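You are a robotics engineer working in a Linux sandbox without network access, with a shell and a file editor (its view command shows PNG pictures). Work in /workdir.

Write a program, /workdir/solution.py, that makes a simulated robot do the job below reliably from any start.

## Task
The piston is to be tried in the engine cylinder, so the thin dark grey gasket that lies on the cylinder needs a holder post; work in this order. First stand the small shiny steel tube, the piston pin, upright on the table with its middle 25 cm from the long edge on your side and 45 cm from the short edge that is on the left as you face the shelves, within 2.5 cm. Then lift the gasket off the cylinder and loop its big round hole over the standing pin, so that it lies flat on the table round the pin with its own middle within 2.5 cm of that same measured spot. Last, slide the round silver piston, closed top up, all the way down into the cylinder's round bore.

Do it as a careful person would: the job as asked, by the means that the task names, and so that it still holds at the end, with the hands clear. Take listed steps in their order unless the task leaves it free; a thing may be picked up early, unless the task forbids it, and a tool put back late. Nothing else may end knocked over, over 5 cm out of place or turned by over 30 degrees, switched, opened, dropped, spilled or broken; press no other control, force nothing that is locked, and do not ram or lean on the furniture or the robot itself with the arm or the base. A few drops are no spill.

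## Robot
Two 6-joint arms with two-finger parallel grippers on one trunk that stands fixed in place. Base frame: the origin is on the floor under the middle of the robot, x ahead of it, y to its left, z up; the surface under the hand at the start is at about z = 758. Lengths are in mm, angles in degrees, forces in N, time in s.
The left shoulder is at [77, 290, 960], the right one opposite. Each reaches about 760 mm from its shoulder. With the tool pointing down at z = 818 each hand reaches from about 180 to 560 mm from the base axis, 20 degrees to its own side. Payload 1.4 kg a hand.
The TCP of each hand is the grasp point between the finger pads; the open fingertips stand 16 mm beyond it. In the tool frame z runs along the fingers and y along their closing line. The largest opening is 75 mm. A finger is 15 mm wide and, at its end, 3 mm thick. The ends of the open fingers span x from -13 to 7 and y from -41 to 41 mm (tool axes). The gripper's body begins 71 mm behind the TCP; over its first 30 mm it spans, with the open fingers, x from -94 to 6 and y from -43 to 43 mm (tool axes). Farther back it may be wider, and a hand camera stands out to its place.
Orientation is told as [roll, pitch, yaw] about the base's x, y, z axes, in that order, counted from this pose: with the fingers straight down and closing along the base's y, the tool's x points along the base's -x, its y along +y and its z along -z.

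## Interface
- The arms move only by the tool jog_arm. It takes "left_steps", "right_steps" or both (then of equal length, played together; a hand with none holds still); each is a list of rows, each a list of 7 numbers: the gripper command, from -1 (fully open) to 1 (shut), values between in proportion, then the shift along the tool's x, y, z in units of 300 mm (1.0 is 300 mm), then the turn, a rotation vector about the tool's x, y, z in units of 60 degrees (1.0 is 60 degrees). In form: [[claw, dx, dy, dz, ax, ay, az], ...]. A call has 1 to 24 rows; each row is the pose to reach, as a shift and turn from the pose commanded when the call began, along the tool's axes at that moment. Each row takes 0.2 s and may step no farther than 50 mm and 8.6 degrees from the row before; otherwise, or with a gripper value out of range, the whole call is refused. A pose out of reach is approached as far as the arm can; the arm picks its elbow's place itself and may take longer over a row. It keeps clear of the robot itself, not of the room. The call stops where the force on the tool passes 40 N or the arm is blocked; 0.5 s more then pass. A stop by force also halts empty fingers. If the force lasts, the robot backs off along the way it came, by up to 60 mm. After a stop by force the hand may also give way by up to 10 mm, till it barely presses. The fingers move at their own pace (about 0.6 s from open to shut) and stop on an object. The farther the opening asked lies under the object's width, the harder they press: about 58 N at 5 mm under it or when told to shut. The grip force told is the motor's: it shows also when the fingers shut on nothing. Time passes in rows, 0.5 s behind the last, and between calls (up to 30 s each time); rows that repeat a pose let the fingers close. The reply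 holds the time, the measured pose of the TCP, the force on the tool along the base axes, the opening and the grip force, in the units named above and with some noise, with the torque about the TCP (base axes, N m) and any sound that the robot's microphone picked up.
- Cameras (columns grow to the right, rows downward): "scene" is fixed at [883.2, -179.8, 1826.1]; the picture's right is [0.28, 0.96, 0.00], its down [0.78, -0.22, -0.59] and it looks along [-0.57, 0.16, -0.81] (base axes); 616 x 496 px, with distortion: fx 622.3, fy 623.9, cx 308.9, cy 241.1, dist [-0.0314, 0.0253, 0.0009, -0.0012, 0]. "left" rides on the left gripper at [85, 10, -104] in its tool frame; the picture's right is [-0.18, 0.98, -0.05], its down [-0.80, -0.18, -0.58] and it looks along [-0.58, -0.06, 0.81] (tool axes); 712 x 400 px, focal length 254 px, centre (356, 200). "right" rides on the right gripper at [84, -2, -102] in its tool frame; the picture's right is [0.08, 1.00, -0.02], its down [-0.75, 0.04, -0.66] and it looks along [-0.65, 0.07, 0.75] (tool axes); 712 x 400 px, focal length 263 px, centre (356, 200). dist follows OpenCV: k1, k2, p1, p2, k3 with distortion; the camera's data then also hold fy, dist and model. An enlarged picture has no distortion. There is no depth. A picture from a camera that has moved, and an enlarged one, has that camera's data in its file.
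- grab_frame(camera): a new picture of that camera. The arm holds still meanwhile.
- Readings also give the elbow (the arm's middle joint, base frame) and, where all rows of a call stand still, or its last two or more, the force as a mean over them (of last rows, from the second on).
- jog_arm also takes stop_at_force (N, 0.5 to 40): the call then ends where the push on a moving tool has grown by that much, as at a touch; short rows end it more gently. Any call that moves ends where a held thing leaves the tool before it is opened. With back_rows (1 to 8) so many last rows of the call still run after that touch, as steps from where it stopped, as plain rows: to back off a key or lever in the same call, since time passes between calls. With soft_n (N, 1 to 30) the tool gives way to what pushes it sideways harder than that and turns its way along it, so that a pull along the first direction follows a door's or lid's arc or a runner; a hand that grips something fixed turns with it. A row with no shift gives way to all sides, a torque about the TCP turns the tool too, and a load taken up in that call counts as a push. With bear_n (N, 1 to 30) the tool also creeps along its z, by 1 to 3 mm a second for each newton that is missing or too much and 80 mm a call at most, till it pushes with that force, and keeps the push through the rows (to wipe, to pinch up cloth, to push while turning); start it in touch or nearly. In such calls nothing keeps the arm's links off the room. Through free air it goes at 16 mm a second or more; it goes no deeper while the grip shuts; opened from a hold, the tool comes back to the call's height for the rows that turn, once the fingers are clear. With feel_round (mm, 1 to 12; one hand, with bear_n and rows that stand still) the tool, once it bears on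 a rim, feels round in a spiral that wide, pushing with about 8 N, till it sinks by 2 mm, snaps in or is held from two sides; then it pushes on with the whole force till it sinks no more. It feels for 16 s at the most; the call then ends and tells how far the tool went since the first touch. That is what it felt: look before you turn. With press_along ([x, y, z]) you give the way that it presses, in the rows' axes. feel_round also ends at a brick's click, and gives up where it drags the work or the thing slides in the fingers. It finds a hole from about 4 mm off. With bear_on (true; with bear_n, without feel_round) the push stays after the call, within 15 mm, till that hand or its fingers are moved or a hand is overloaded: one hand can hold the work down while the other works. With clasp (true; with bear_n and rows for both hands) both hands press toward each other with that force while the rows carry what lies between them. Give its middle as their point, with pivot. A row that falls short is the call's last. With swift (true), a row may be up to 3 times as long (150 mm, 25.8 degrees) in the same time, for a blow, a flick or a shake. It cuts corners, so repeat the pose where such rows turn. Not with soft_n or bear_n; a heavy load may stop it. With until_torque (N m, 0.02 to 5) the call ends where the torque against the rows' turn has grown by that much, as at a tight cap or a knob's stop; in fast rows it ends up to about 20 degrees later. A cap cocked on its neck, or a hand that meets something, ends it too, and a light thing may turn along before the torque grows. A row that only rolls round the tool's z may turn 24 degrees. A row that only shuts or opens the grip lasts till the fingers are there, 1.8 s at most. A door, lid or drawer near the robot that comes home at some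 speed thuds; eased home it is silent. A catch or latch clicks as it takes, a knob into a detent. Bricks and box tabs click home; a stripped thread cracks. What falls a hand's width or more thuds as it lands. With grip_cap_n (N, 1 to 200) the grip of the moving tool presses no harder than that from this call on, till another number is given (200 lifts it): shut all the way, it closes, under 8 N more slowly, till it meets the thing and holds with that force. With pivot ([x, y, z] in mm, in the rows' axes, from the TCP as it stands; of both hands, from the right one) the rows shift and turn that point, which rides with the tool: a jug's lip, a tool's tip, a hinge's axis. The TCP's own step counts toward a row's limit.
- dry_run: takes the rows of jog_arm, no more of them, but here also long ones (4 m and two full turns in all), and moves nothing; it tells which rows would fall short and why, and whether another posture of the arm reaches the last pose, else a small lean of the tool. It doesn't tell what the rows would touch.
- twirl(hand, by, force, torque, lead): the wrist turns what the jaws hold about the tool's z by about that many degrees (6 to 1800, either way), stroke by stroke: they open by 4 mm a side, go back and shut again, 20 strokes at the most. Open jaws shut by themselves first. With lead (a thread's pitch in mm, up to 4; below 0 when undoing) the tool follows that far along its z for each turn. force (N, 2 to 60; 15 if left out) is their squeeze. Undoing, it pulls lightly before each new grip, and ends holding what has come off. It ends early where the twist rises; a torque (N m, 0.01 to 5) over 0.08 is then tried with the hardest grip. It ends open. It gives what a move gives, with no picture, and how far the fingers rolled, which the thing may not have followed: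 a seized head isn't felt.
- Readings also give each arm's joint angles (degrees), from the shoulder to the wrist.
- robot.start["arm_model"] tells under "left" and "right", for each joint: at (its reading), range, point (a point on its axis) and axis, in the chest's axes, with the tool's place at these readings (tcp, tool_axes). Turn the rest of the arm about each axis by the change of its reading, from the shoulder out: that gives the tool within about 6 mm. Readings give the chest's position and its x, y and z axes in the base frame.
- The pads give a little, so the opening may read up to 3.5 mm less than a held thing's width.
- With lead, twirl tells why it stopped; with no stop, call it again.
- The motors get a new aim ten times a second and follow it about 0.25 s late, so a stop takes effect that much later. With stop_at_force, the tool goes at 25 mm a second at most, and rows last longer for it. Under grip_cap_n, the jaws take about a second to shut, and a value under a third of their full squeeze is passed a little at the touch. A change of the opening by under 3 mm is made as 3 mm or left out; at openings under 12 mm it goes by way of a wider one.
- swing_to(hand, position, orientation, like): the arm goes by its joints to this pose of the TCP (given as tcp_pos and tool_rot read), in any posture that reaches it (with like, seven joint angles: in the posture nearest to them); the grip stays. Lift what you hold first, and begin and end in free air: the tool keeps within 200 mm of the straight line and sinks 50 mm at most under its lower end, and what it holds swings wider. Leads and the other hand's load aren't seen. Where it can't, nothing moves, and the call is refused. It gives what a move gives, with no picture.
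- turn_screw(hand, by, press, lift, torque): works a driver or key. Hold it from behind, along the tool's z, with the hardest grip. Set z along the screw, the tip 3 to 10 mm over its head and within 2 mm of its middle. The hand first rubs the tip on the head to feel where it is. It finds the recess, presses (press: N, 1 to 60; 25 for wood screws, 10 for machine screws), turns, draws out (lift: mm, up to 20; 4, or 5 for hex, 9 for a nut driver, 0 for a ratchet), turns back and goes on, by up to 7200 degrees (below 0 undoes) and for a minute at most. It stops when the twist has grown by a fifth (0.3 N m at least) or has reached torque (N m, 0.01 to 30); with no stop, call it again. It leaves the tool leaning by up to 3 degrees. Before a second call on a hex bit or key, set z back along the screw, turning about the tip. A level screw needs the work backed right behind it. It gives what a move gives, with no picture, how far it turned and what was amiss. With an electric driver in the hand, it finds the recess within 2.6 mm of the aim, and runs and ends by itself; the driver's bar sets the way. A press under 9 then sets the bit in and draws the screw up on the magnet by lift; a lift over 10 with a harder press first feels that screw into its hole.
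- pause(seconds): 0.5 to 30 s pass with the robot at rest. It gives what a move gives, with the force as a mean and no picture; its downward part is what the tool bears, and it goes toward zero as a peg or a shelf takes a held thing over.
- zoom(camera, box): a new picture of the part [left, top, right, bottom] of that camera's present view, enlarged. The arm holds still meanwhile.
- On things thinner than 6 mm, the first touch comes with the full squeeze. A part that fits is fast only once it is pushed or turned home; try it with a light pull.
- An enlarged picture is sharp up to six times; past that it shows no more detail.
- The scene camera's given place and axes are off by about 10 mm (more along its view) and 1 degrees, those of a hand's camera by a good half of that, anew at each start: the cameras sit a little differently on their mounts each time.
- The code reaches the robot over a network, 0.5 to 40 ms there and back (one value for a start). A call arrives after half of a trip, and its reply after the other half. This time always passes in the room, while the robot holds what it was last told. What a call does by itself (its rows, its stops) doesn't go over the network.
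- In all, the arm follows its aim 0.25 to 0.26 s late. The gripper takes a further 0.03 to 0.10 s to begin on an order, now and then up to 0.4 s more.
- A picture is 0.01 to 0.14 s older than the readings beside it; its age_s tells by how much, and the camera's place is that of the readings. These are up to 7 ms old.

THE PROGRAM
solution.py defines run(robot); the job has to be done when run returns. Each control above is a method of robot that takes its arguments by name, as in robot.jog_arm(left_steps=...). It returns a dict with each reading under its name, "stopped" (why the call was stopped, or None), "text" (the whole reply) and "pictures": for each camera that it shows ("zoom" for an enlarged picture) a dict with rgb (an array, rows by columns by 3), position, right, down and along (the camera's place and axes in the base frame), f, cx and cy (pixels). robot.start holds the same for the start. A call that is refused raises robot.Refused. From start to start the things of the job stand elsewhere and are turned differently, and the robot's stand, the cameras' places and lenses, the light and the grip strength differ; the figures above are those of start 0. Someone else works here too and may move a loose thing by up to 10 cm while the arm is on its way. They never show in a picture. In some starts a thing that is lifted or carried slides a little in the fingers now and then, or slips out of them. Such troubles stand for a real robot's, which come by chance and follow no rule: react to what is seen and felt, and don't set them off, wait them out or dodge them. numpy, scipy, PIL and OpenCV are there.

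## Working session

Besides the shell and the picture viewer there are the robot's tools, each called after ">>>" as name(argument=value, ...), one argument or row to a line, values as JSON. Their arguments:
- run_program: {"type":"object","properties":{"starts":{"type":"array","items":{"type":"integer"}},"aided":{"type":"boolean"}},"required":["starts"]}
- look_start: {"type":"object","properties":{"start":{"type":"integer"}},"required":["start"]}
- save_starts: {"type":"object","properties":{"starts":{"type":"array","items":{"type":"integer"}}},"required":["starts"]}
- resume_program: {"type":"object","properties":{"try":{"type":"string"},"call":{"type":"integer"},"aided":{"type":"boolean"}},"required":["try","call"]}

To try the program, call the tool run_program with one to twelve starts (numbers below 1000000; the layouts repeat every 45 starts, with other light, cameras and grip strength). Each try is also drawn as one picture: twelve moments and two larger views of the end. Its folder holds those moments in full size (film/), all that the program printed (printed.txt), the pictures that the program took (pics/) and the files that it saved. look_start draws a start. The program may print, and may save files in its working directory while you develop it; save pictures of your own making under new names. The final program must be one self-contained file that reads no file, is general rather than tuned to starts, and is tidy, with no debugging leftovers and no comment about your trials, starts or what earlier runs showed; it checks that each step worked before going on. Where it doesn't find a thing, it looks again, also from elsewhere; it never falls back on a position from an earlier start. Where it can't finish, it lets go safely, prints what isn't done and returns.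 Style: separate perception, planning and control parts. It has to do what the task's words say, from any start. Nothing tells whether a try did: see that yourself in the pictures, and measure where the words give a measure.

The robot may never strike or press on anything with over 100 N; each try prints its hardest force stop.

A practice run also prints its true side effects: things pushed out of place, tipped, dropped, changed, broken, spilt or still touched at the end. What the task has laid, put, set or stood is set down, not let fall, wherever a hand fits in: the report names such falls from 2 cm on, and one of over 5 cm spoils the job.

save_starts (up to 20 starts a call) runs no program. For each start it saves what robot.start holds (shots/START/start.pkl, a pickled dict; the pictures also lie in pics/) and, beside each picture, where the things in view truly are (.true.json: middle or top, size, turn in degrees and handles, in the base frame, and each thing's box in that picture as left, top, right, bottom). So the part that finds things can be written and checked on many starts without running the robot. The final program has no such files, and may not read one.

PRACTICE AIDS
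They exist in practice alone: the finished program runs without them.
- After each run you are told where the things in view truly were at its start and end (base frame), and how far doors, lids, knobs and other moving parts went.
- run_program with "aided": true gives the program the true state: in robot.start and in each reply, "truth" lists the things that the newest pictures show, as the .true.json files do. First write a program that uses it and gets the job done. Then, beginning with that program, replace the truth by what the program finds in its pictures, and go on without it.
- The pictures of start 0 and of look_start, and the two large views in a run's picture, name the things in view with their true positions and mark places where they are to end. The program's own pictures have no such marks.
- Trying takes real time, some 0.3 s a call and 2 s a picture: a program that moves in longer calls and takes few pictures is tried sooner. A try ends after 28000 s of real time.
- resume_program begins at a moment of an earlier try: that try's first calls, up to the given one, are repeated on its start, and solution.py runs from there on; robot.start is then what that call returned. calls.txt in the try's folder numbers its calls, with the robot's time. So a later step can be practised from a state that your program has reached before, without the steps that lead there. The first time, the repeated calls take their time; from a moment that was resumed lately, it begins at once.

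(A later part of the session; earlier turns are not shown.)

```bash
cd /workdir && ls && wc -l src/*.py && cat build.sh && cat src/00_head.py src/10_view.py
```

```text
__pycache__
build.sh
dev
mont.py
pics
pnp0.py
runs
shots
solution.py
src
src_old1
src_old2
start0
summ.py
v
  160 src/00_head.py
  249 src/10_view.py
  231 src/20_survey.py
   55 src/30_table.py
  232 src/35_things.py
  201 src/40_plan.py
  212 src/50_control.py
  270 src/60_job.py
 1610 total
#!/bin/bash
# build.sh dev [extra.py] | final
cd /workdir
if [ "$1" = final ]; then cat src/*.py | grep -v '#DBG' > solution.py; else cat src/*.py $2 dev/wrap.py > solution.py; fi
python3 -m py_compile solution.py && wc -l solution.py
"""Stand the piston pin on a measured spot, loop the gasket over it, put the piston in the bore.

The file has five parts: geometry, perception, planning, control and the job itself.
Lengths are in mm and angles in degrees; poses are 4 x 4 matrices. The world frame is the
robot's base frame as the cameras find it, with the table's top level at z = TABLE_Z.
"""
import contextlib
import functools
import itertools
from dataclasses import dataclass, replace

import cv2
import numpy as np
from scipy.spatial.transform import Rotation

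TABLE_Z = 760.0
SPOT_FROM_LONG_EDGE = 250.0
SPOT_FROM_SHORT_EDGE = 450.0
SPOT_TOLERANCE = 25.0

HANDS = ("left", "right")
MAX_OPENING = 75.0
EX, EY, EZ = np.eye(3)
TOOL_DOWN = np.diag([-1.0, 1.0, -1.0])


class Setback(Exception):
    """A step did not go as planned; the job looks afresh and decides what to do next."""


# ======================================================================================
# Geometry
# ======================================================================================

def turn(vector):
    """Rotation matrix of a rotation vector."""
    return cv2.Rodrigues(np.radians(np.asarray(vector, float)))[0]


def turn_vector(rotation):
    return np.degrees(Rotation.from_matrix(rotation).as_rotvec())


def pose(position=(0, 0, 0), rotation=np.eye(3)):
    result = np.eye(4)
    result[:3, :3], result[:3, 3] = rotation, position
    return result


def inverse(frame):
    return pose(-frame[:3, :3].T @ frame[:3, 3], frame[:3, :3].T)


def carry(frame, points):
    """Points given in a frame, expressed in that frame's parent."""
    return np.asarray(points, float) @ frame[:3, :3].T + frame[:3, 3]


def shifted(frame, shift):
    return pose(frame[:3, 3] + shift, frame[:3, :3])


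def nudged(frame, change):
    """The frame shifted by change[:3] and turned about its own origin by change[3:]."""
    return pose(frame[:3, 3] + change[:3], turn(change[3:]) @ frame[:3, :3])


def difference(goal, frame):
    """The change that nudges the frame onto the goal."""
    return np.r_[goal[:3, 3] - frame[:3, 3], turn_vector(goal[:3, :3] @ frame[:3, :3].T)]


def attitude(yaw, lean=0.0, side=0.0):
    """Tool rotation: heading yaw, fingers swung ahead of straight down by lean, aside by side."""
    return turn(yaw * EZ) @ turn(-lean * EY) @ turn(side * EX) @ TOOL_DOWN


def length(vectors):
    return np.linalg.norm(vectors, axis=-1)


def unit(vectors):
    return vectors / np.maximum(length(vectors), 1e-9)[..., None]


def heading(vector):
    return np.degrees(np.arctan2(vector[1], vector[0]))


def level(yaw):
    """Level unit vectors with these headings."""
    angle = np.radians(yaw)
    return np.stack([np.cos(angle), np.sin(angle), np.zeros_like(angle)], -1)


def wrapped(angle):
    return (angle + 180.0) % 360.0 - 180.0


def angle_between(a, b):
    return np.degrees(np.arccos(np.clip(unit(a) @ unit(b), -1.0, 1.0)))


def box_distance(points, low, high):
    """Distance of points from an upright box; negative inside."""
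    beyond = np.maximum(low - points, points - high)
    return length(np.maximum(beyond, 0)) + np.minimum(beyond.max(-1), 0)


class Linkage:
    """An arm's nominal kinematics, as its motors read them."""

    JOINTS = [0, 1, 3, 4, 5, 6]
    STRAIGHTEST_ELBOW = 22.0

    def __init__(self, start, hand):
        model, chest = start["arm_model"][hand], np.array(start["chest position"])
        self.home = np.array(model["at"])[self.JOINTS]
        self.points = np.array(model["point"])[self.JOINTS] + chest
        self.axes = unit(np.array(model["axis"])[self.JOINTS])
        tool_axes = Rotation.from_matrix(np.array(model["tool_axes"]).T).as_matrix()
        self.tool = pose(chest + model["tcp"], tool_axes)
        self.low, self.high = (np.array(model["range"])[self.JOINTS] + [3.0, -3.0]).T
        self.low[2] = self.STRAIGHTEST_ELBOW

    def chain(self, joints):
        """The tool's pose, and a point on and the direction of each joint's axis."""
        rotation, shift = np.eye(3), np.zeros(3)
        points, axes = np.empty((6, 3)), np.empty((6, 3))
        for i, angle in enumerate(joints - self.home):
            points[i], axes[i] = rotation @ self.points[i] + shift, rotation @ self.axes[i]
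            rotation = rotation @ turn(angle * self.axes[i])
            shift = points[i] - rotation @ self.points[i]
        return pose(shift, rotation) @ self.tool, points, axes

    def forward(self, joints):
        return self.chain(joints)[0]

    def solve(self, goal, seed, slack=0.0):
        """Joint angles that reach the goal, or None; slack widens the joints' ranges."""
        joints, lever = np.array(seed, float), np.r_[1.0, 1.0, 1.0, 3.0, 3.0, 3.0]
        for _ in range(40):
            tool, points, axes = self.chain(joints)
            error = difference(goal, tool) * lever
            if length(error) < 0.01:
                break
            slope = joint_slopes(tool[:3, 3], points, axes) * lever[:, None]
            step = np.linalg.solve(slope.T @ slope + 1e-3 * np.eye(6), slope.T @ error)
            step *= min(1.0, 25.0 / np.abs(step).max())
            before, joints = joints, np.clip(joints + step, self.low - slack, self.high + slack)
            if np.abs(joints - before).max() < 1e-3:
                break
        return joints if length(error) < 0.2 else None


def joint_slopes(position, points, axes):
    """Shift and turn of a point on the hand per degree of each joint."""
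    return np.vstack([np.radians(np.cross(axes, position - points)).T, axes.T])


# ======================================================================================
# Perception: pictures and edges
# ======================================================================================

def gripper_hulls(opening):
    """Corners of convex bodies that enclose the fingers and the palm, in the tool frame."""
    ends = [(7, 0, 16), (7, 3.5, 16), (-5, 0, 16), (-5, 3.5, 16)]
    knees = [(7, 0, -11), (7, 8.5, -11), (-30, 0, -11), (-30, 6, -11)]
    roots = [(7, 2, -65), (7, 27, -65), (7, 27, -52), (-75, 2, -52), (-75, 12, -52)]
    fingers = [(np.array(part) + opening / 2 * EY) * [1, side, 1]
               for part in (ends + knees, knees + roots) for side in (1, -1)]
    half = max(opening / 2 + 27, 45)
    return fingers + [np.array(list(itertools.product((7, -94), (-half, half), (-53, -110))))]


class Station:
    """Where a camera stood for one or more pictures. The survey keeps `pose` up to date."""

    def __init__(self, camera, picture, posture=None):
        axes = np.array([picture["right"], picture["down"], picture["along"]]).T
        self.camera = camera
        self.stated = pose(picture["position"], Rotation.from_matrix(axes).as_matrix())
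        self.pose = self.stated
        self.posture = posture
        self.own_error = np.zeros(6)


class View:
    """An undistorted picture with its camera's geometry."""

    def __init__(self, station, picture):
        self.station = station
        self.lens = np.array([[picture["f"], 0, picture["cx"] - 0.5],
                              [0, picture.get("fy", picture["f"]), picture["cy"] - 0.5],
                              [0, 0, 1]])
        self.rgb = np.ascontiguousarray(picture["rgb"], np.uint8)
        self.free = np.full(self.rgb.shape[:2], 255, np.uint8)
        if picture.get("dist") is not None:
            distortion = np.array(picture["dist"], float)
            self.rgb = cv2.undistort(self.rgb, self.lens, distortion)
            self.free = cv2.undistort(self.free, self.lens, distortion)
        self.free = cv2.erode(np.uint8(self.free == 255), np.ones((5, 5)), borderValue=0)

    @property
    def eye(self):
        return self.station.pose[:3, 3]

    def project(self, points):
        local = (np.asarray(points, float) - self.eye) @ (self.station.pose[:3, :3] @ self.lens.T)
        return np.where(local[..., 2:] > 1, local[..., :2] / np.maximum(local[..., 2:], 1), -1e4)

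    def rays(self, pixels):
        pixels = np.concatenate([pixels, np.ones_like(pixels[..., :1])], -1)
        return pixels @ (self.station.pose[:3, :3] @ np.linalg.inv(self.lens)).T

    def on_plane(self, pixels, z=TABLE_Z):
        rays = self.rays(pixels)
        return self.eye + rays * (z - self.eye[2]) / rays[..., 2:]

    def pixels_per_mm(self, points):
        return self.lens[0, 0] / np.maximum((points - self.eye) @ self.station.pose[:3, 2], 1)

    def hide(self, corners, margin=0):
        """Mark the pixels that a convex body covers."""
        pixels = self.project(corners)
        pixels = pixels[pixels[:, 0] > -1e4]
        if len(pixels) > 2:
            hull = cv2.convexHull(np.clip(pixels, -5000, 5000).round().astype(np.int32))
            cv2.fillConvexPoly(self.free, hull, 0)
            cv2.polylines(self.free, [hull], True, 0, 2 * int(margin) + 1)

    def shows(self, points):
        return sample(self.free, self.project(points), cv2.INTER_NEAREST) > 0

    def tone(self):
        """Logarithmic brightness and two colour contrasts, which the exposure hardly changes."""
        red, green, blue = cv2.split(np.log(self.rgb.astype(np.float32) + 12))
        colour = cv2.GaussianBlur(np.dstack([red - blue, red - green]), (0, 0), 0.6)
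        return np.dstack([(red + green + blue) / 3, colour])

    def tensor(self):
        """Products of the colour gradients: xx, xy and yy."""
        smooth = cv2.GaussianBlur(self.tone, (0, 0), 0.5)
        dx, dy = (cv2.Sobel(smooth, cv2.CV_32F, *order, scale=0.125) for order in ((1, 0), (0, 1)))
        return np.dstack([(dx * dx).sum(2), (dx * dy).sum(2), (dy * dy).sum(2)])

    def edges(self):
        """The pixels that lie on edges, with their normals and strengths."""
        xx, xy, yy = cv2.split(self.tensor)
        gap, angle = np.hypot(xx - yy, 2 * xy), np.arctan2(2 * xy, xx - yy) / 2
        strength = np.sqrt((xx + yy + gap) / 2) - np.sqrt(np.maximum(xx + yy - gap, 0) / 2)
        chosen = np.nonzero((strength > 0.015) & (self.free > 0))
        pixels, here = np.c_[chosen[1], chosen[0]], strength[chosen]
        normals = np.c_[np.cos(angle[chosen]), np.sin(angle[chosen])]
        before, after = sample(strength, pixels - normals), sample(strength, pixels + normals)
        peak = (here >= before) & (here > after)
        fraction = (after - before)[peak] / (2 * (2 * here - before - after)[peak])
        return pixels[peak] + fraction[:, None] * normals[peak], normals[peak], here[peak]

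    def edges_on_plane(self, z, farthest=1500.0):
        """The edges as they would lie at this height: places, short runs along them, strengths."""
        pixels, normals, strength = self.edges
        below = -unit(self.rays(pixels))[:, 2] > max(abs(self.eye[2] - z) / farthest, 0.2)
        places = self.on_plane(pixels[below], z)
        runs = self.on_plane(pixels[below] + normals[below, ::-1] * [1, -1], z) - places
        return places, runs, strength[below]

    def edge_strength(self, pixels, normals):
        """How much faster the colour changes along the normals than across them."""
        xx, xy, yy = np.moveaxis(sample(self.tensor, pixels), -1, 0)
        nx, ny = normals[..., 0], normals[..., 1]
        along = np.maximum(xx * nx * nx + 2 * xy * nx * ny + yy * ny * ny, 0)
        return np.maximum(np.sqrt(along) - np.sqrt(np.maximum(xx + yy - along, 0)), 0)

    def trace(self, points, tangents):
        """Pixels and picture normals of edge points."""
        pixels = self.project(points)
        run = unit(self.project(points + 0.1 * tangents) - pixels)
        return pixels, np.stack([run[..., 1], -run[..., 0]], -1)


def sample(image, pixels, method=cv2.INTER_LINEAR):
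    """The image's values at any array of pixels; zero outside."""
    flat = np.asarray(pixels, np.float32).reshape(-1, 2)
    rows = np.zeros(((len(flat) // 1024 + 1) * 1024, 2), np.float32)
    rows[:len(flat)] = flat
    values = cv2.remap(image, rows.reshape(-1, 1024, 2), None, method)
    return values.reshape(len(rows), -1)[:len(flat)].reshape(pixels.shape[:-1] + image.shape[2:])


class Chart:
    """A level grid onto which pictures are rectified. Columns run along x and rows along y."""

    def __init__(self, low, high, cell):
        self.low, self.cell = np.array(low, float), cell
        self.size = tuple(int(n) for n in (np.array(high) - self.low) / cell)

    def homography(self, view, z=TABLE_Z):
        origin = np.r_[self.low, z] - view.eye
        basis = np.c_[self.cell * EX, self.cell * EY, origin]
        return view.lens @ view.station.pose[:3, :3].T @ basis

    def draw(self, view, image, z=TABLE_Z):
        return cv2.warpPerspective(image, self.homography(view, z), self.size,
                                   flags=cv2.INTER_LINEAR | cv2.WARP_INVERSE_MAP)

    def cover(self, view, usable, coarsest, z=TABLE_Z):
        """The cells that usable pixels show, with no more than `coarsest` mm to a pixel."""
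        x = np.float32(self.low[0] - view.eye[0] + self.cell * np.arange(self.size[0]))[None]
        y = np.float32(self.low[1] - view.eye[1] + self.cell * np.arange(self.size[1]))[:, None]
        height, along = view.eye[2] - z, view.station.pose[:3, 2]
        ahead = x * along[0] + y * along[1] - height * along[2] > 10
        fine = x * x + y * y + height ** 2 < coarsest * height * view.lens[0, 0]
        return ahead & fine & (self.draw(view, np.float32(usable), z) > 0.99)

    def places(self, cells, z=TABLE_Z):
        flat = self.low + self.cell * np.asarray(cells, float)
        return np.concatenate([flat, np.full_like(flat[..., :1], z)], -1)


def polyline(corners, spacing, closed=False, trim=0.0):
    """Edge points and tangents along straight lines through the corners."""
    corners = np.array(corners, float)
    ends = np.roll(corners, -1, 0) if closed else corners[1:]
    points, tangents = [], []
    for a, b in zip(corners, ends):
        span = length(b - a) - 2 * trim
        count = max(1, round(span / spacing))
        points += [a + unit(b - a) * (trim + span * (i + 0.5) / count) for i in range(count)]
        tangents += [unit(b - a)] * count
    return np.array(points), np.array(tangents)


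def circle(radius, count, centre=(0, 0, 0)):
    """Edge points and tangents round a level circle."""
    angles = np.arange(count) * 360.0 / count
    return centre + radius * level(angles), level(angles + 90)


def joined(*parts):
    return tuple(np.concatenate(columns) for columns in zip(*parts))


def edge_evidence(view, points, tangents, faint=0.03):
    """From 0 to 1, how clearly each edge point shows; and whether it is in view at all."""
    pixels, normals = view.trace(points, tangents)
    strength = view.edge_strength(pixels, normals)
    shown = sample(view.free, pixels, cv2.INTER_NEAREST) > 0
    return shown * strength ** 2 / (strength ** 2 + faint ** 2), shown


def nearest_edges(view, pixels, normals, reach):
    """Offsets along the normals to the best edge within reach (pixels), and its strength."""
    steps = np.arange(-np.ceil(2 * reach) - 1, np.ceil(2 * reach) + 2) / 2
    line = pixels[:, None] + steps[:, None] * normals[:, None]
    beside = normals[:, None, ::-1] * [1, -1]
    profile = np.mean([view.edge_strength(line + k * beside, normals[:, None])
                       for k in (-1, 0, 1)], 0)
    before, here, after = profile[:, :-2], profile[:, 1:-1], profile[:, 2:]
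    peaks = np.where((here >= before) & (here > after), here, 0)
    merit = peaks / (peaks + 0.08) * np.exp(-(steps[1:-1] / reach) ** 2)
    best = np.arange(len(pixels)), merit.argmax(1)
    bend = np.maximum(2 * here[best] - before[best] - after[best], 1e-6)
    fraction = np.clip((after[best] - before[best]) / (2 * bend), -0.5, 0.5)
    return steps[1:-1][best[1]] + fraction / 2, peaks[best]


def fit_edges(views, outline, guess, spread, reaches):
    """Fit a shape's parameters to the edges in the views.

    outline(parameters, view) gives edge points, their tangents and which of them face the view.
    `spread` is the guess's uncertainty, and `reaches` says how far (mm) edges are sought in each
    round. Returns the parameters and, for each view, the share of the outline that is in view
    and the share of that part which lies on edges.
    """
    guess, spread = np.array(guess, float), np.array(spread, float)
    free = np.flatnonzero(spread)
    values, shares = guess.copy(), np.zeros((len(views), 2))
    for reach in reaches:
        slopes, misses, weights = [np.zeros((0, len(free)))], [np.zeros(0)], [np.zeros(0)]
        for index, view in enumerate(views):
            points, tangents, facing = outline(values, view)
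            used = facing & view.shows(points)
            shares[index] = used.sum() / max(facing.sum(), 1), 0
            if used.sum() < 5:
                continue
            pixels, normals = view.trace(points[used], tangents[used])
            scale = np.median(view.pixels_per_mm(points[used]))
            offsets, strength = nearest_edges(view, pixels, normals, max(reach * scale, 1.5))
            noise = np.hypot(0.35, 0.25 * reach * scale)
            moved = [view.project(outline(values + 0.01 * spread * row, view)[0][used])
                     for row in np.eye(len(values))[free]]
            slopes.append(((np.array(moved) - pixels) * normals).sum(2).T / 0.01 / noise)
            misses.append(offsets / noise)
            weights.append(strength ** 2 / (strength ** 2 + 0.03 ** 2))
            near = np.abs(offsets) < np.hypot(0.8, 0.4 * scale)
            shares[index, 1] = np.mean(near & (strength > 0.02))
        slope, miss, weight = map(np.concatenate, (slopes, misses, weights))
        prior, step = (values - guess)[free] / spread[free], np.zeros(len(free))
        for _ in range(5):
            weighted = slope.T * (0.3 * weight / (1 + (miss - slope @ step) ** 2))
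            step = np.linalg.solve(weighted @ slope + np.eye(len(free)), weighted @ miss - prior)
        values[free] += step * spread[free]
    return values, shares
```

```bash
cd /workdir && cat src/50_control.py
```

```text
# ======================================================================================
# Control
# ======================================================================================

class Arm:
    """Moves one hand to true poses.

    Each joint is a spring with friction between its aim and its angle. So an aim leads its joint
    by the friction's lag in the direction of travel, and by what a load or a push takes.
    """

    FRICTION_LAG = np.array([0.14, 0.6, 0.42, 0.24, 0.3, 0.28])
    STIFFNESS = np.radians([80e3, 80e3, 80e3, 10e3, 10e3, 10e3])

    def __init__(self, robot, hand):
        self.robot, self.hand = robot, hand
        self.linkage = Linkage(robot.start, hand)
        self.true = TrueArm(self.linkage, robot.start["pictures"][hand])
        self.joints = self.aim = self.linkage.home
        self.play, self.strain = np.zeros((2, 6))
        self.opening = self.asked_opening = MAX_OPENING
        self.load = None

    @property
    def pose(self):
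        return self.true.tool(self.joints, self.play)

    @property
    def position(self):
        return self.pose[:3, 3]

    @property
    def posture(self):
        return Posture(self.joints, self.play, self.opening)

    @property
    def held(self):
        """The load, which is kept in the tool frame, as it is in the world."""
        return self.load.moved(self.pose)

    @property
    def work_point(self):
        """The point in the tool frame that is steered and that pushes."""
        return self.load.foot if self.load else PAD_END

    def play_rows(self, aims, **options):
        """Command a run of joint aims, a row or more to each, and take in the readings."""
        aims = [aim for start, end in zip([self.aim] + aims, aims) for aim in self.split(start, end)]
        for first in range(0, len(aims), 24):
            batch = aims[first:first + 24]
            origin = inverse(self.linkage.forward(self.aim))
            claw = 1 - 2 * self.asked_opening / MAX_OPENING
            steps = [origin @ self.linkage.forward(aim) for aim in batch]
            rows = [np.r_[claw, s[:3, 3] / 300, turn_vector(s[:3, :3]) / 60].tolist() for s in steps]
            try:
                reply = self.robot.jog_arm(**{self.hand + "_steps": rows}, **options)
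            except self.robot.Refused as refusal:
                raise Setback(f"a move was refused ({refusal})") from refusal
            self.take_readings(reply, batch)
            if reply["stopped"]:
                self.regain_aim()
                raise Setback(f"the {self.hand} arm stopped ({reply['stopped']})")

    def regain_aim(self):
        """A stopped call leaves the aim unknown: set it anew to where the arm is."""
        tool = self.linkage.forward(self.joints)
        angles = Rotation.from_matrix(tool[:3, :3] @ TOOL_DOWN).as_euler("xyz", degrees=True)
        self.aim, self.strain = self.joints, np.zeros(6)
        with contextlib.suppress(self.robot.Refused):
            reply = self.robot.swing_to(hand=self.hand, position=tool[:3, 3].tolist(),
                                        orientation=angles.tolist(),
                                        like=np.insert(self.joints, 2, 0).tolist())
            self.take_readings(reply, [self.aim])

    def split(self, start, end):
        """The aims that lead from one to the next in steps that a row can take."""
        change = difference(self.linkage.forward(end), self.linkage.forward(start))
        count = int(np.ceil(max(length(change[:3]) / 46, length(change[3:]) / 8, 1)))
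        return np.linspace(start, end, count + 1)[1:]

    def take_readings(self, reply, aims):
        rotation = Rotation.from_euler("xyz", reply[self.hand + "_tool_rot"], degrees=True)
        read = pose(reply[self.hand + "_tcp_pos"], rotation.as_matrix() @ TOOL_DOWN)
        told = np.array(reply[self.hand + "_joint angles"])[Linkage.JOINTS]
        joints = self.linkage.solve(read, told, slack=20.0)
        joints = told if joints is None else joints
        lag, passing = self.FRICTION_LAG, self.joints
        load_lead = self.lead_for(joints)
        for aim in np.array(aims[:-1]).reshape(-1, 6) - load_lead:
            following = np.clip(passing, aim - lag, aim + lag)
            self.play = np.clip(self.play + passing - following, -TrueArm.PLAY, TrueArm.PLAY)
            passing = following
        self.play = np.clip(self.play + passing - joints, -TrueArm.PLAY, TrueArm.PLAY)
        self.joints, self.aim = joints, aims[-1]
        self.opening = reply[self.hand + "_width"]
        dbg('  ', self.hand[0], reply['time'], carry(self.pose, self.work_point), 'lead', self.aim - joints, 'F', np.array(reply[self.hand + "_ft_force"]), 'w', self.opening, reply[self.hand + '_gripper_force'], reply['stopped'] or '')  #DBG

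    def lead_for(self, joints, push=0.0):
        """How far the aims must lead the joints to bear the load and to push with a force (N)."""
        tool, points, axes = self.linkage.chain(joints)
        force = push + (self.load.weight if self.load else 0.0) * EZ
        return np.cross(axes, carry(tool, self.work_point) - points) @ force / self.STIFFNESS

    def line(self, start, seed, goal, stride):
        """Joint angles along a straight line, one set to a row; None if it leaves the reach."""
        change, path = difference(goal, start), [seed]
        count = int(np.ceil(max(length(change[:3]) / stride, length(change[3:]) * 4 / stride, 1)))
        for i in range(count):
            waypoint = nudged(start, change * (i + 1) / count)
            path.append(self.true.solve(waypoint, path[-1], self.play, slack=2.0))
            if path[-1] is None:
                return None
        return path[1:]

    def follow(self, path, push=0.0, keep_lead=False):
        """Go through the joint angles. With keep_lead, the lead that is unaccounted for stays."""
        extra = keep_lead * (self.aim - self.joints - self.strain - self.lead_for(self.joints))
        aims = []
        for before, joints in zip([self.joints] + path, path):
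            share = np.clip(np.abs(joints - before) / 0.15, 0, 1) ** 2
            sliding = 0.85 * self.FRICTION_LAG * np.sign(joints - before)
            self.strain = self.strain + share * (sliding - self.strain)
            aims.append(joints + self.strain + self.lead_for(joints, push) + extra)
        self.play_rows(aims + aims[-1:] * 2)

    def move(self, goal, stride=10.0, push=0.0, keep_lead=False):
        path = self.line(self.pose, self.joints, goal, stride)
        if path is None:
            raise Setback(f"the {self.hand} arm cannot reach along its way")
        self.follow(path, push, keep_lead)

    def rise(self, height, stride=8.0):
        self.move(shifted(self.pose, height * EZ), stride)

    def press(self, push=0.0):
        """Stay in place and ease the push up, or down, to this force."""
        self.strain = np.zeros(6)
        self.play_rows(list(np.linspace(self.aim, self.joints + self.lead_for(self.joints, push), 5)))

    def miss(self, goal):
        return carry(goal, self.work_point) - carry(self.pose, self.work_point)

    def settle(self, goal, within=0.6):
        """Go to the goal. The wrist, which sticks the least, takes out the last level error."""
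        self.move(goal, 6.0)
        for _ in range(3):
            if length(self.miss(goal)) > 3:
                self.move(goal, 4.0, keep_lead=True)
        for _ in range(6):
            miss = self.miss(goal)[:2]
            dbg('     miss', self.miss(goal), difference(goal, self.pose)[3:])  #DBG
            if length(miss) < within:
                break
            tool, points, axes = self.linkage.chain(self.joints)
            slopes = joint_slopes(carry(tool, self.work_point), points, axes)[:2, 3:5]
            step = np.r_[0, 0, 0, np.linalg.solve(slopes.T @ slopes + 0.3 * np.eye(2),
                                                  slopes.T @ miss), 0]
            resting = self.joints + self.lead_for(self.joints)
            way = np.sign(step) * (np.abs(step) > 0.08)
            self.strain = way * np.maximum(way * (self.aim - resting), 0.6 * self.FRICTION_LAG)
            self.play_rows([resting + self.strain + 0.8 * step] * 2)

    def lower(self, goal, step=3.0):
        """Go down to the goal by steps. True if the hand is held up before it gets there."""
        shortfall = 0.0
        for _ in range(40):
            left = -self.miss(goal)[2]
            if left < 1 or shortfall > 3.5:
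                break
            next_left = max(left - step, 0)
            self.move(shifted(goal, next_left * EZ), 3.0, keep_lead=True)
            behind = -self.miss(goal)[2] - next_left
            shortfall = shortfall + behind if behind > 0.6 * (left - next_left) else 0.0
        return shortfall > 3.5

    def set_opening(self, opening, squeeze=200.0):
        self.asked_opening = float(np.clip(opening, 0, MAX_OPENING))
        self.play_rows([self.aim] * 3, grip_cap_n=squeeze)


class Cameras:
    """Takes pictures with the hands' cameras and gives them their true poses."""

    def __init__(self, robot, arms):
        self.robot = robot
        self.survey = Survey({arm.hand: arm.true for arm in arms})

    def view(self, arm, picture):
        station = Station(arm.hand, picture, arm.posture)
        self.survey.place(station)
        view = View(station, picture)
        for hull in gripper_hulls(arm.opening):
            view.hide(carry(station.pose @ arm.true.tool_in_camera, hull), 3)
        return view

    def look(self, arm):
        return self.view(arm, self.robot.grab_frame(camera=arm.hand)["pictures"][arm.hand])

    def close_up(self, arm, points, margin=12.0):
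        """An enlarged picture of the points, as far as they are in view."""
        wide = self.robot.start["pictures"][arm.hand]
        size = np.array(wide["rgb"].shape[1::-1])
        local = carry(inverse(arm.true.camera(arm.posture)[0]), points)
        depth = np.maximum(local[:, 2:], 20) / wide["f"]
        low = ((local[:, :2] - margin) / depth).min(0) + (wide["cx"], wide["cy"])
        high = ((local[:, :2] + margin) / depth).max(0) + (wide["cx"], wide["cy"])
        half = size / 2 * np.clip(((high - low) / size).max(), 1 / 5, 1)
        middle = np.clip((low + high) / 2, half, size - half)
        box = np.r_[middle - half, middle + half].round().astype(int).tolist()
        return self.view(arm, self.robot.zoom(camera=arm.hand, box=box)["pictures"]["zoom"])
```

```bash
cd /workdir && cat src/60_job.py
```

```text
# ======================================================================================
# The job
# ======================================================================================

TOUR = {"left": [(330, 250, 980, 0, 0, 0), (400, 400, 1000, 35, 5, 0), (380, 420, 980, 85, 0, 0),
                 (400, 230, 960, 55, 5, -15), (560, 250, 930, 10, 25, 0),
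                 (600, 100, 940, -25, 40, 0), (450, 80, 930, -10, 10, -15),
                 (360, 40, 940, -80, 5, 0), (330, 120, 920, -30, -10, 0)],
        "right": [(330, -180, 980, 0, 0, 0), (330, -80, 920, -15, -8, 0), (400, -20, 940, 20, 5, 15),
                  (380, -100, 970, 85, 0, 0), (450, -70, 940, 70, 15, -10),
                  (580, -80, 940, 25, 35, 0), (500, -180, 930, 5, 15, -10)]}
PARKING = {"left": pose((230, 480, 1020), attitude(45, 10)),
           "right": pose((230, -480, 1020), attitude(-45, 10))}
WORK_AREA = (120, -360), (860, 420)
CONVINCING = 0.6


def around(place, radius):
    return place[:2] - radius, place[:2] + radius


class Bench:
    """Knows where things are, moves the hands among them, and looks again when in doubt."""

    def __init__(self, robot):
        self.arms = [Arm(robot, hand) for hand in HANDS]
        self.cameras = Cameras(robot, self.arms)
        self.things, self.spot = {}, None
        for arm in self.arms:
            picture = robot.start["pictures"][arm.hand]
            view = View(Station(arm.hand, picture), picture)
            arm.true.tool_in_camera = find_fingers([view], arm.true.stated_mount)

    def all_but(self, *shapes):
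        return [thing for shape, thing in self.things.items() if shape not in shapes]

    def park(self, arm):
        if length(arm.position - PARKING[arm.hand][:3, 3]) > 60:
            arm.follow(route(arm, PARKING[arm.hand], self.all_but()))

    def go(self, arm, goal):
        for other in self.arms:
            if other is not arm:
                self.park(other)
        arm.follow(route(arm, goal, self.all_but(arm.load and arm.load.shape), arm.load))

    def tour(self):
        views = []
        for arm in self.arms:
            for *place, yaw, lean, side in TOUR[arm.hand]:
                outward = level(bearing(arm, np.array(place)) - 90)
                goals = (pose(place, turn(tip * outward) @ attitude(yaw, lean, side))
                         for tip in range(0, 32, 4))
                goal = next((goal for goal in goals if reach(arm, goal) is not None), None)
                if goal is not None:
                    self.go(arm, goal)
                    views.append(self.cameras.look(arm))
                    self.cameras.survey.add(views[-1], rough=True)
        self.cameras.survey.polish()
        return views

    def survey(self):
        views = self.tour()
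        self.corner = find_table_corner(views)
        self.spot = carry(self.corner, (SPOT_FROM_SHORT_EDGE, SPOT_FROM_LONG_EDGE, 0))
        for shape, rest in ((PIN, 0), (PISTON, 0), (GASKET, CYLINDER.height)):
            self.things[shape] = search(shape, views, WORK_AREA, usual_levels(shape, rest))[0]
        gasket = self.things[GASKET]
        self.things[CYLINDER] = Thing(CYLINDER, shifted(gasket.frame, -gasket.height * EZ),
                                      (gasket.foot[2] - TABLE_Z) / CYLINDER.height)

    def inspect(self, thing):
        """The thing as two close looks show it, and the wide views that go with them."""
        arm, wide, close = nearest_first(self.arms, thing.top)[0], [], []
        for swing in (35, -35):
            self.go(arm, viewpoint(arm, thing.skin.mean(0) + thing.height / 2 * EZ, self.all_but(), swing))
            wide.append(self.cameras.look(arm))
            self.cameras.survey.add(wide[-1], False)
            close.append(self.cameras.close_up(arm, thing.skin))
            close[-1].station = wide[-1].station
        found = fit(thing, close, shift=(5, 5, 2), size=0.04)
        dbg('INSPECT', thing.shape.name, found.top, found.top - thing.top, found.yaw, found.scale, found.support)  #DBG
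        return found, wide

    def find(self, shape):
        known = self.things[shape]
        thing, views = self.inspect(known)
        if thing.support < CONVINCING:
            for guess in search(shape, views, around(known.top, 190), [(known.top[2], [known.scale])]):
                thing = self.inspect(guess)[0]
                if thing.support > CONVINCING:
                    break
            else:
                raise Setback(f"the {shape.name} is not to be found")
        self.things[shape] = thing
        return thing

    def glance(self, arm, thing, doubt=3.0):
        """The thing as one close look from where the hand is shows it."""
        view = self.cameras.close_up(arm, thing.skin)
        if arm.load:
            view.hide(arm.held.skin, 6)
        found = refit(thing, [view], (doubt, doubt, 1.5), spin=doubt)
        dbg('GLANCE', thing.shape.name, found.top, found.top - thing.top, found.yaw, found.support)  #DBG
        if found.support < CONVINCING:
            raise Setback(f"the {thing.shape.name} is not where it was")
        self.things[thing.shape] = found
        return found

    def check_hold(self, arm):
        """Look how the load sits in the fingers."""
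        view = self.cameras.close_up(arm, arm.held.skin)
        held = refit(arm.held, [view], (3, 3, 3), spin=10)
        tilted = refit(held, [view], (6, 6, 6), tilt=6, spin=10)
        dbg('HOLD', held.shape.name, held.top - arm.held.top, held.yaw - arm.held.yaw, held.support, 'tilted', tilted.top - arm.held.top, (tilted.axis - held.axis)[:2] * 57.3, tilted.support)  #DBG
        if tilted.support > held.support + 0.08:
            held = tilted
        if held.support > 0.5:
            arm.load = held.moved(inverse(arm.pose))


class Job:
    def __init__(self, robot):
        self.bench = Bench(robot)

    def approach(self, grip, thing, within):
        """Bring the fingers to just above the thing, looking again on the way."""
        bench, arm = self.bench, grip.arm
        lowest = carry(grip.on(thing), gripper_hulls(0)[0])[:, 2].min()
        depth = thing.skin[:, 2].max() - lowest
        arm.set_opening(grip.opening)
        bench.go(arm, grip.on(thing, depth + 20))
        thing = bench.glance(arm, thing)
        arm.settle(grip.on(thing, depth + 5), within)
        return thing

    def pick_up(self, grip, thing):
        bench, arm = self.bench, grip.arm
        thing = self.approach(grip, thing, np.clip((grip.opening - grip.width) / 8, 0.5, 1.5))
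        arm.move(grip.on(thing), 6.0)
        if arm.miss(grip.on(thing))[2] < -1.5 and arm.lower(grip.on(thing)):
            raise Setback(f"the fingers do not get round the {thing.shape.name}")
        arm.set_opening(0, grip.squeeze)
        if abs(arm.opening - grip.width + 1) > 4.5:
            raise Setback(f"the fingers have not closed on the {thing.shape.name}")
        aside = carry(inverse(arm.pose) @ grip.on(thing), PAD_END)[1]
        arm.load = thing.moved(pose(-aside * EY) @ inverse(arm.pose))
        arm.rise(20, 4.0)
        bench.check_hold(arm)

    def placing(self, arm, target):
        """The tool pose that has the load at the target."""
        return target.frame @ inverse(arm.load.frame)

    def let_go(self, arm, wider, rise):
        self.bench.things[arm.load.shape], arm.load = arm.held, None
        arm.press(0.0)
        arm.set_opening(arm.opening + wider)
        arm.rise(rise)

    def stand_pin(self):
        bench = self.bench
        pin = bench.find(PIN)
        target = replace(pin, frame=pose(bench.spot + pin.height * EZ))
        grip, target = plan_transfer(pin, pin_grips(bench.arms, pin), target, [bench.all_but(PIN)] * 2, bench.spot)
        arm = grip.arm
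        self.pick_up(grip, pin)
        bench.go(arm, shifted(self.placing(arm, target), 18 * EZ))
        bench.check_hold(arm)
        arm.settle(shifted(self.placing(arm, target), 5 * EZ), 2.0)
        arm.lower(shifted(self.placing(arm, target), -12 * EZ), 2.5)
        self.let_go(arm, 26, 50)
        bench.glance(arm, target, 6)

    def slide_gasket(self, gasket, wall):
        bench = self.bench
        for _ in range(4):
            way = slide_needed(gasket, bench.things[CYLINDER], wall)
            dbg('SLIDE', wall, way)  #DBG
            if way @ level(gasket.yaw + wall) < 6:
                return gasket
            touch = plan_transfer(gasket, sliding_touches(bench.arms, gasket, way), gasket.moved(pose(way)),
                                 [bench.all_but(GASKET, CYLINDER)] * 2)[0]
            arm = touch.arm
            gasket = self.approach(touch, gasket, 2.0)
            arm.move(touch.on(gasket, -4), 3.0)
            start = arm.pose
            arm.press(-6 * EZ)
            push, goal = -6 * EZ, shifted(arm.pose, 1.1 * way)
            for _ in range(6):
                arm.move(goal, 3.0, push)
                miss = arm.miss(goal) * [1, 1, 0]
                if length(miss) < 3:
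                    break
                push = push + 0.13 * miss
            moved = -arm.miss(start) * [1, 1, 0]
            arm.press(-3 * EZ)
            arm.press(0.0)
            arm.move(shifted(start, moved + 25 * EZ))
            view = bench.cameras.close_up(arm, gasket.moved(pose(moved)).skin)
            gasket = search(GASKET, [view], around(gasket.top + moved / 2, 80), [(gasket.top[2], [gasket.scale])])[0]
            bench.things[GASKET] = gasket
        raise Setback("the gasket does not slide")

    def loop_gasket(self):
        bench = self.bench
        gasket, pin = bench.find(GASKET), bench.things[PIN]
        target = replace(gasket, frame=pose(np.r_[pin.top[:2] - (8, 0), TABLE_Z + gasket.height]))
        conditions = target, [bench.all_but(GASKET, CYLINDER), bench.all_but(GASKET)], pin.top, 70
        wall = best_wall(bench.arms, gasket, bench.things[CYLINDER], *conditions)
        gasket = self.slide_gasket(gasket, wall)
        grip, target = plan_transfer(gasket, wall_grips(bench.arms, gasket, [wall]), *conditions)
        arm = grip.arm
        self.pick_up(grip, gasket)
        bench.go(arm, shifted(self.placing(arm, target), (pin.height + 18) * EZ))
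        bench.check_hold(arm)
        arm.settle(shifted(self.placing(arm, target), 10 * EZ), 2.0)
        arm.lower(shifted(self.placing(arm, target), -8 * EZ))
        bench.cameras.look(arm)  #DBG
        self.let_go(arm, 12, pin.height + 20)
        bench.glance(arm, target, 6)

    def insert_piston(self):
        bench = self.bench
        cylinder = bench.find(CYLINDER)
        piston = bench.find(PISTON)
        target = replace(piston, frame=pose(cylinder.top + 14 * EZ))
        grip, target = plan_transfer(piston, piston_grips(bench.arms, piston), target,
                                     [bench.all_but(PISTON), bench.all_but(PISTON, CYLINDER)], cylinder.top)
        arm = grip.arm
        self.pick_up(grip, piston)
        self.insert(arm, target)

    def insert(self, arm, target):
        bench = self.bench
        cylinder = bench.things[CYLINDER]
        bench.go(arm, shifted(self.placing(arm, target), (target.height + 6) * EZ))
        bench.check_hold(arm)
        self.trials(arm)

    def trials(self, arm):
        bench = self.bench
        cylinder = bench.things[CYLINDER]
        upright = turn(np.degrees(np.cross(arm.held.axis, EZ))) @ arm.pose[:3, :3]
        across = upright[:, 1]
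        ahead = np.cross(across, EZ)

        def foot_at(place, tilt):
            return tool_at(arm.load.foot, place, turn(tilt * across) @ upright)

        for error in ((0, 0), (2, 0), (-2, 0), (0, 2), (0, -2), (0, 0)):
            arm.settle(foot_at(cylinder.top + 9 * EZ - 2.5 * ahead, 6), 1.5)
            bench.check_hold(arm)
            cylinder = bench.glance(arm, cylinder)
            mouth = cylinder.top - 2.5 * ahead + error[0] * ahead + error[1] * across
            arm.settle(foot_at(mouth + 6 * EZ, 6))
            arm.move(foot_at(mouth - 3 * EZ, 6), 2.0)
            for tilt, down, side in ((6, 2, 0), (6, 2.5, 3), (3, 3, 3), (0, 3, 2), (0, 4, 0), (0, 4, 0)):
                arm.move(foot_at(arm.held.foot - EZ, tilt), 2.0, side * ahead - down * EZ)
                dbg('INSERT', error, tilt, (arm.held.foot - cylinder.top) @ np.c_[ahead, across, EZ], arm.held.axis @ np.c_[ahead, across] * 57.3)  #DBG
            arm.press(0.0)
            arm.move(foot_at(np.r_[arm.held.foot[:2], cylinder.top[2] + 15], 0), 4.0)


def run(robot):
    job = Job(robot)
    job.bench.survey()
    job.stand_pin()
    job.loop_gasket()
    job.insert_piston()
```

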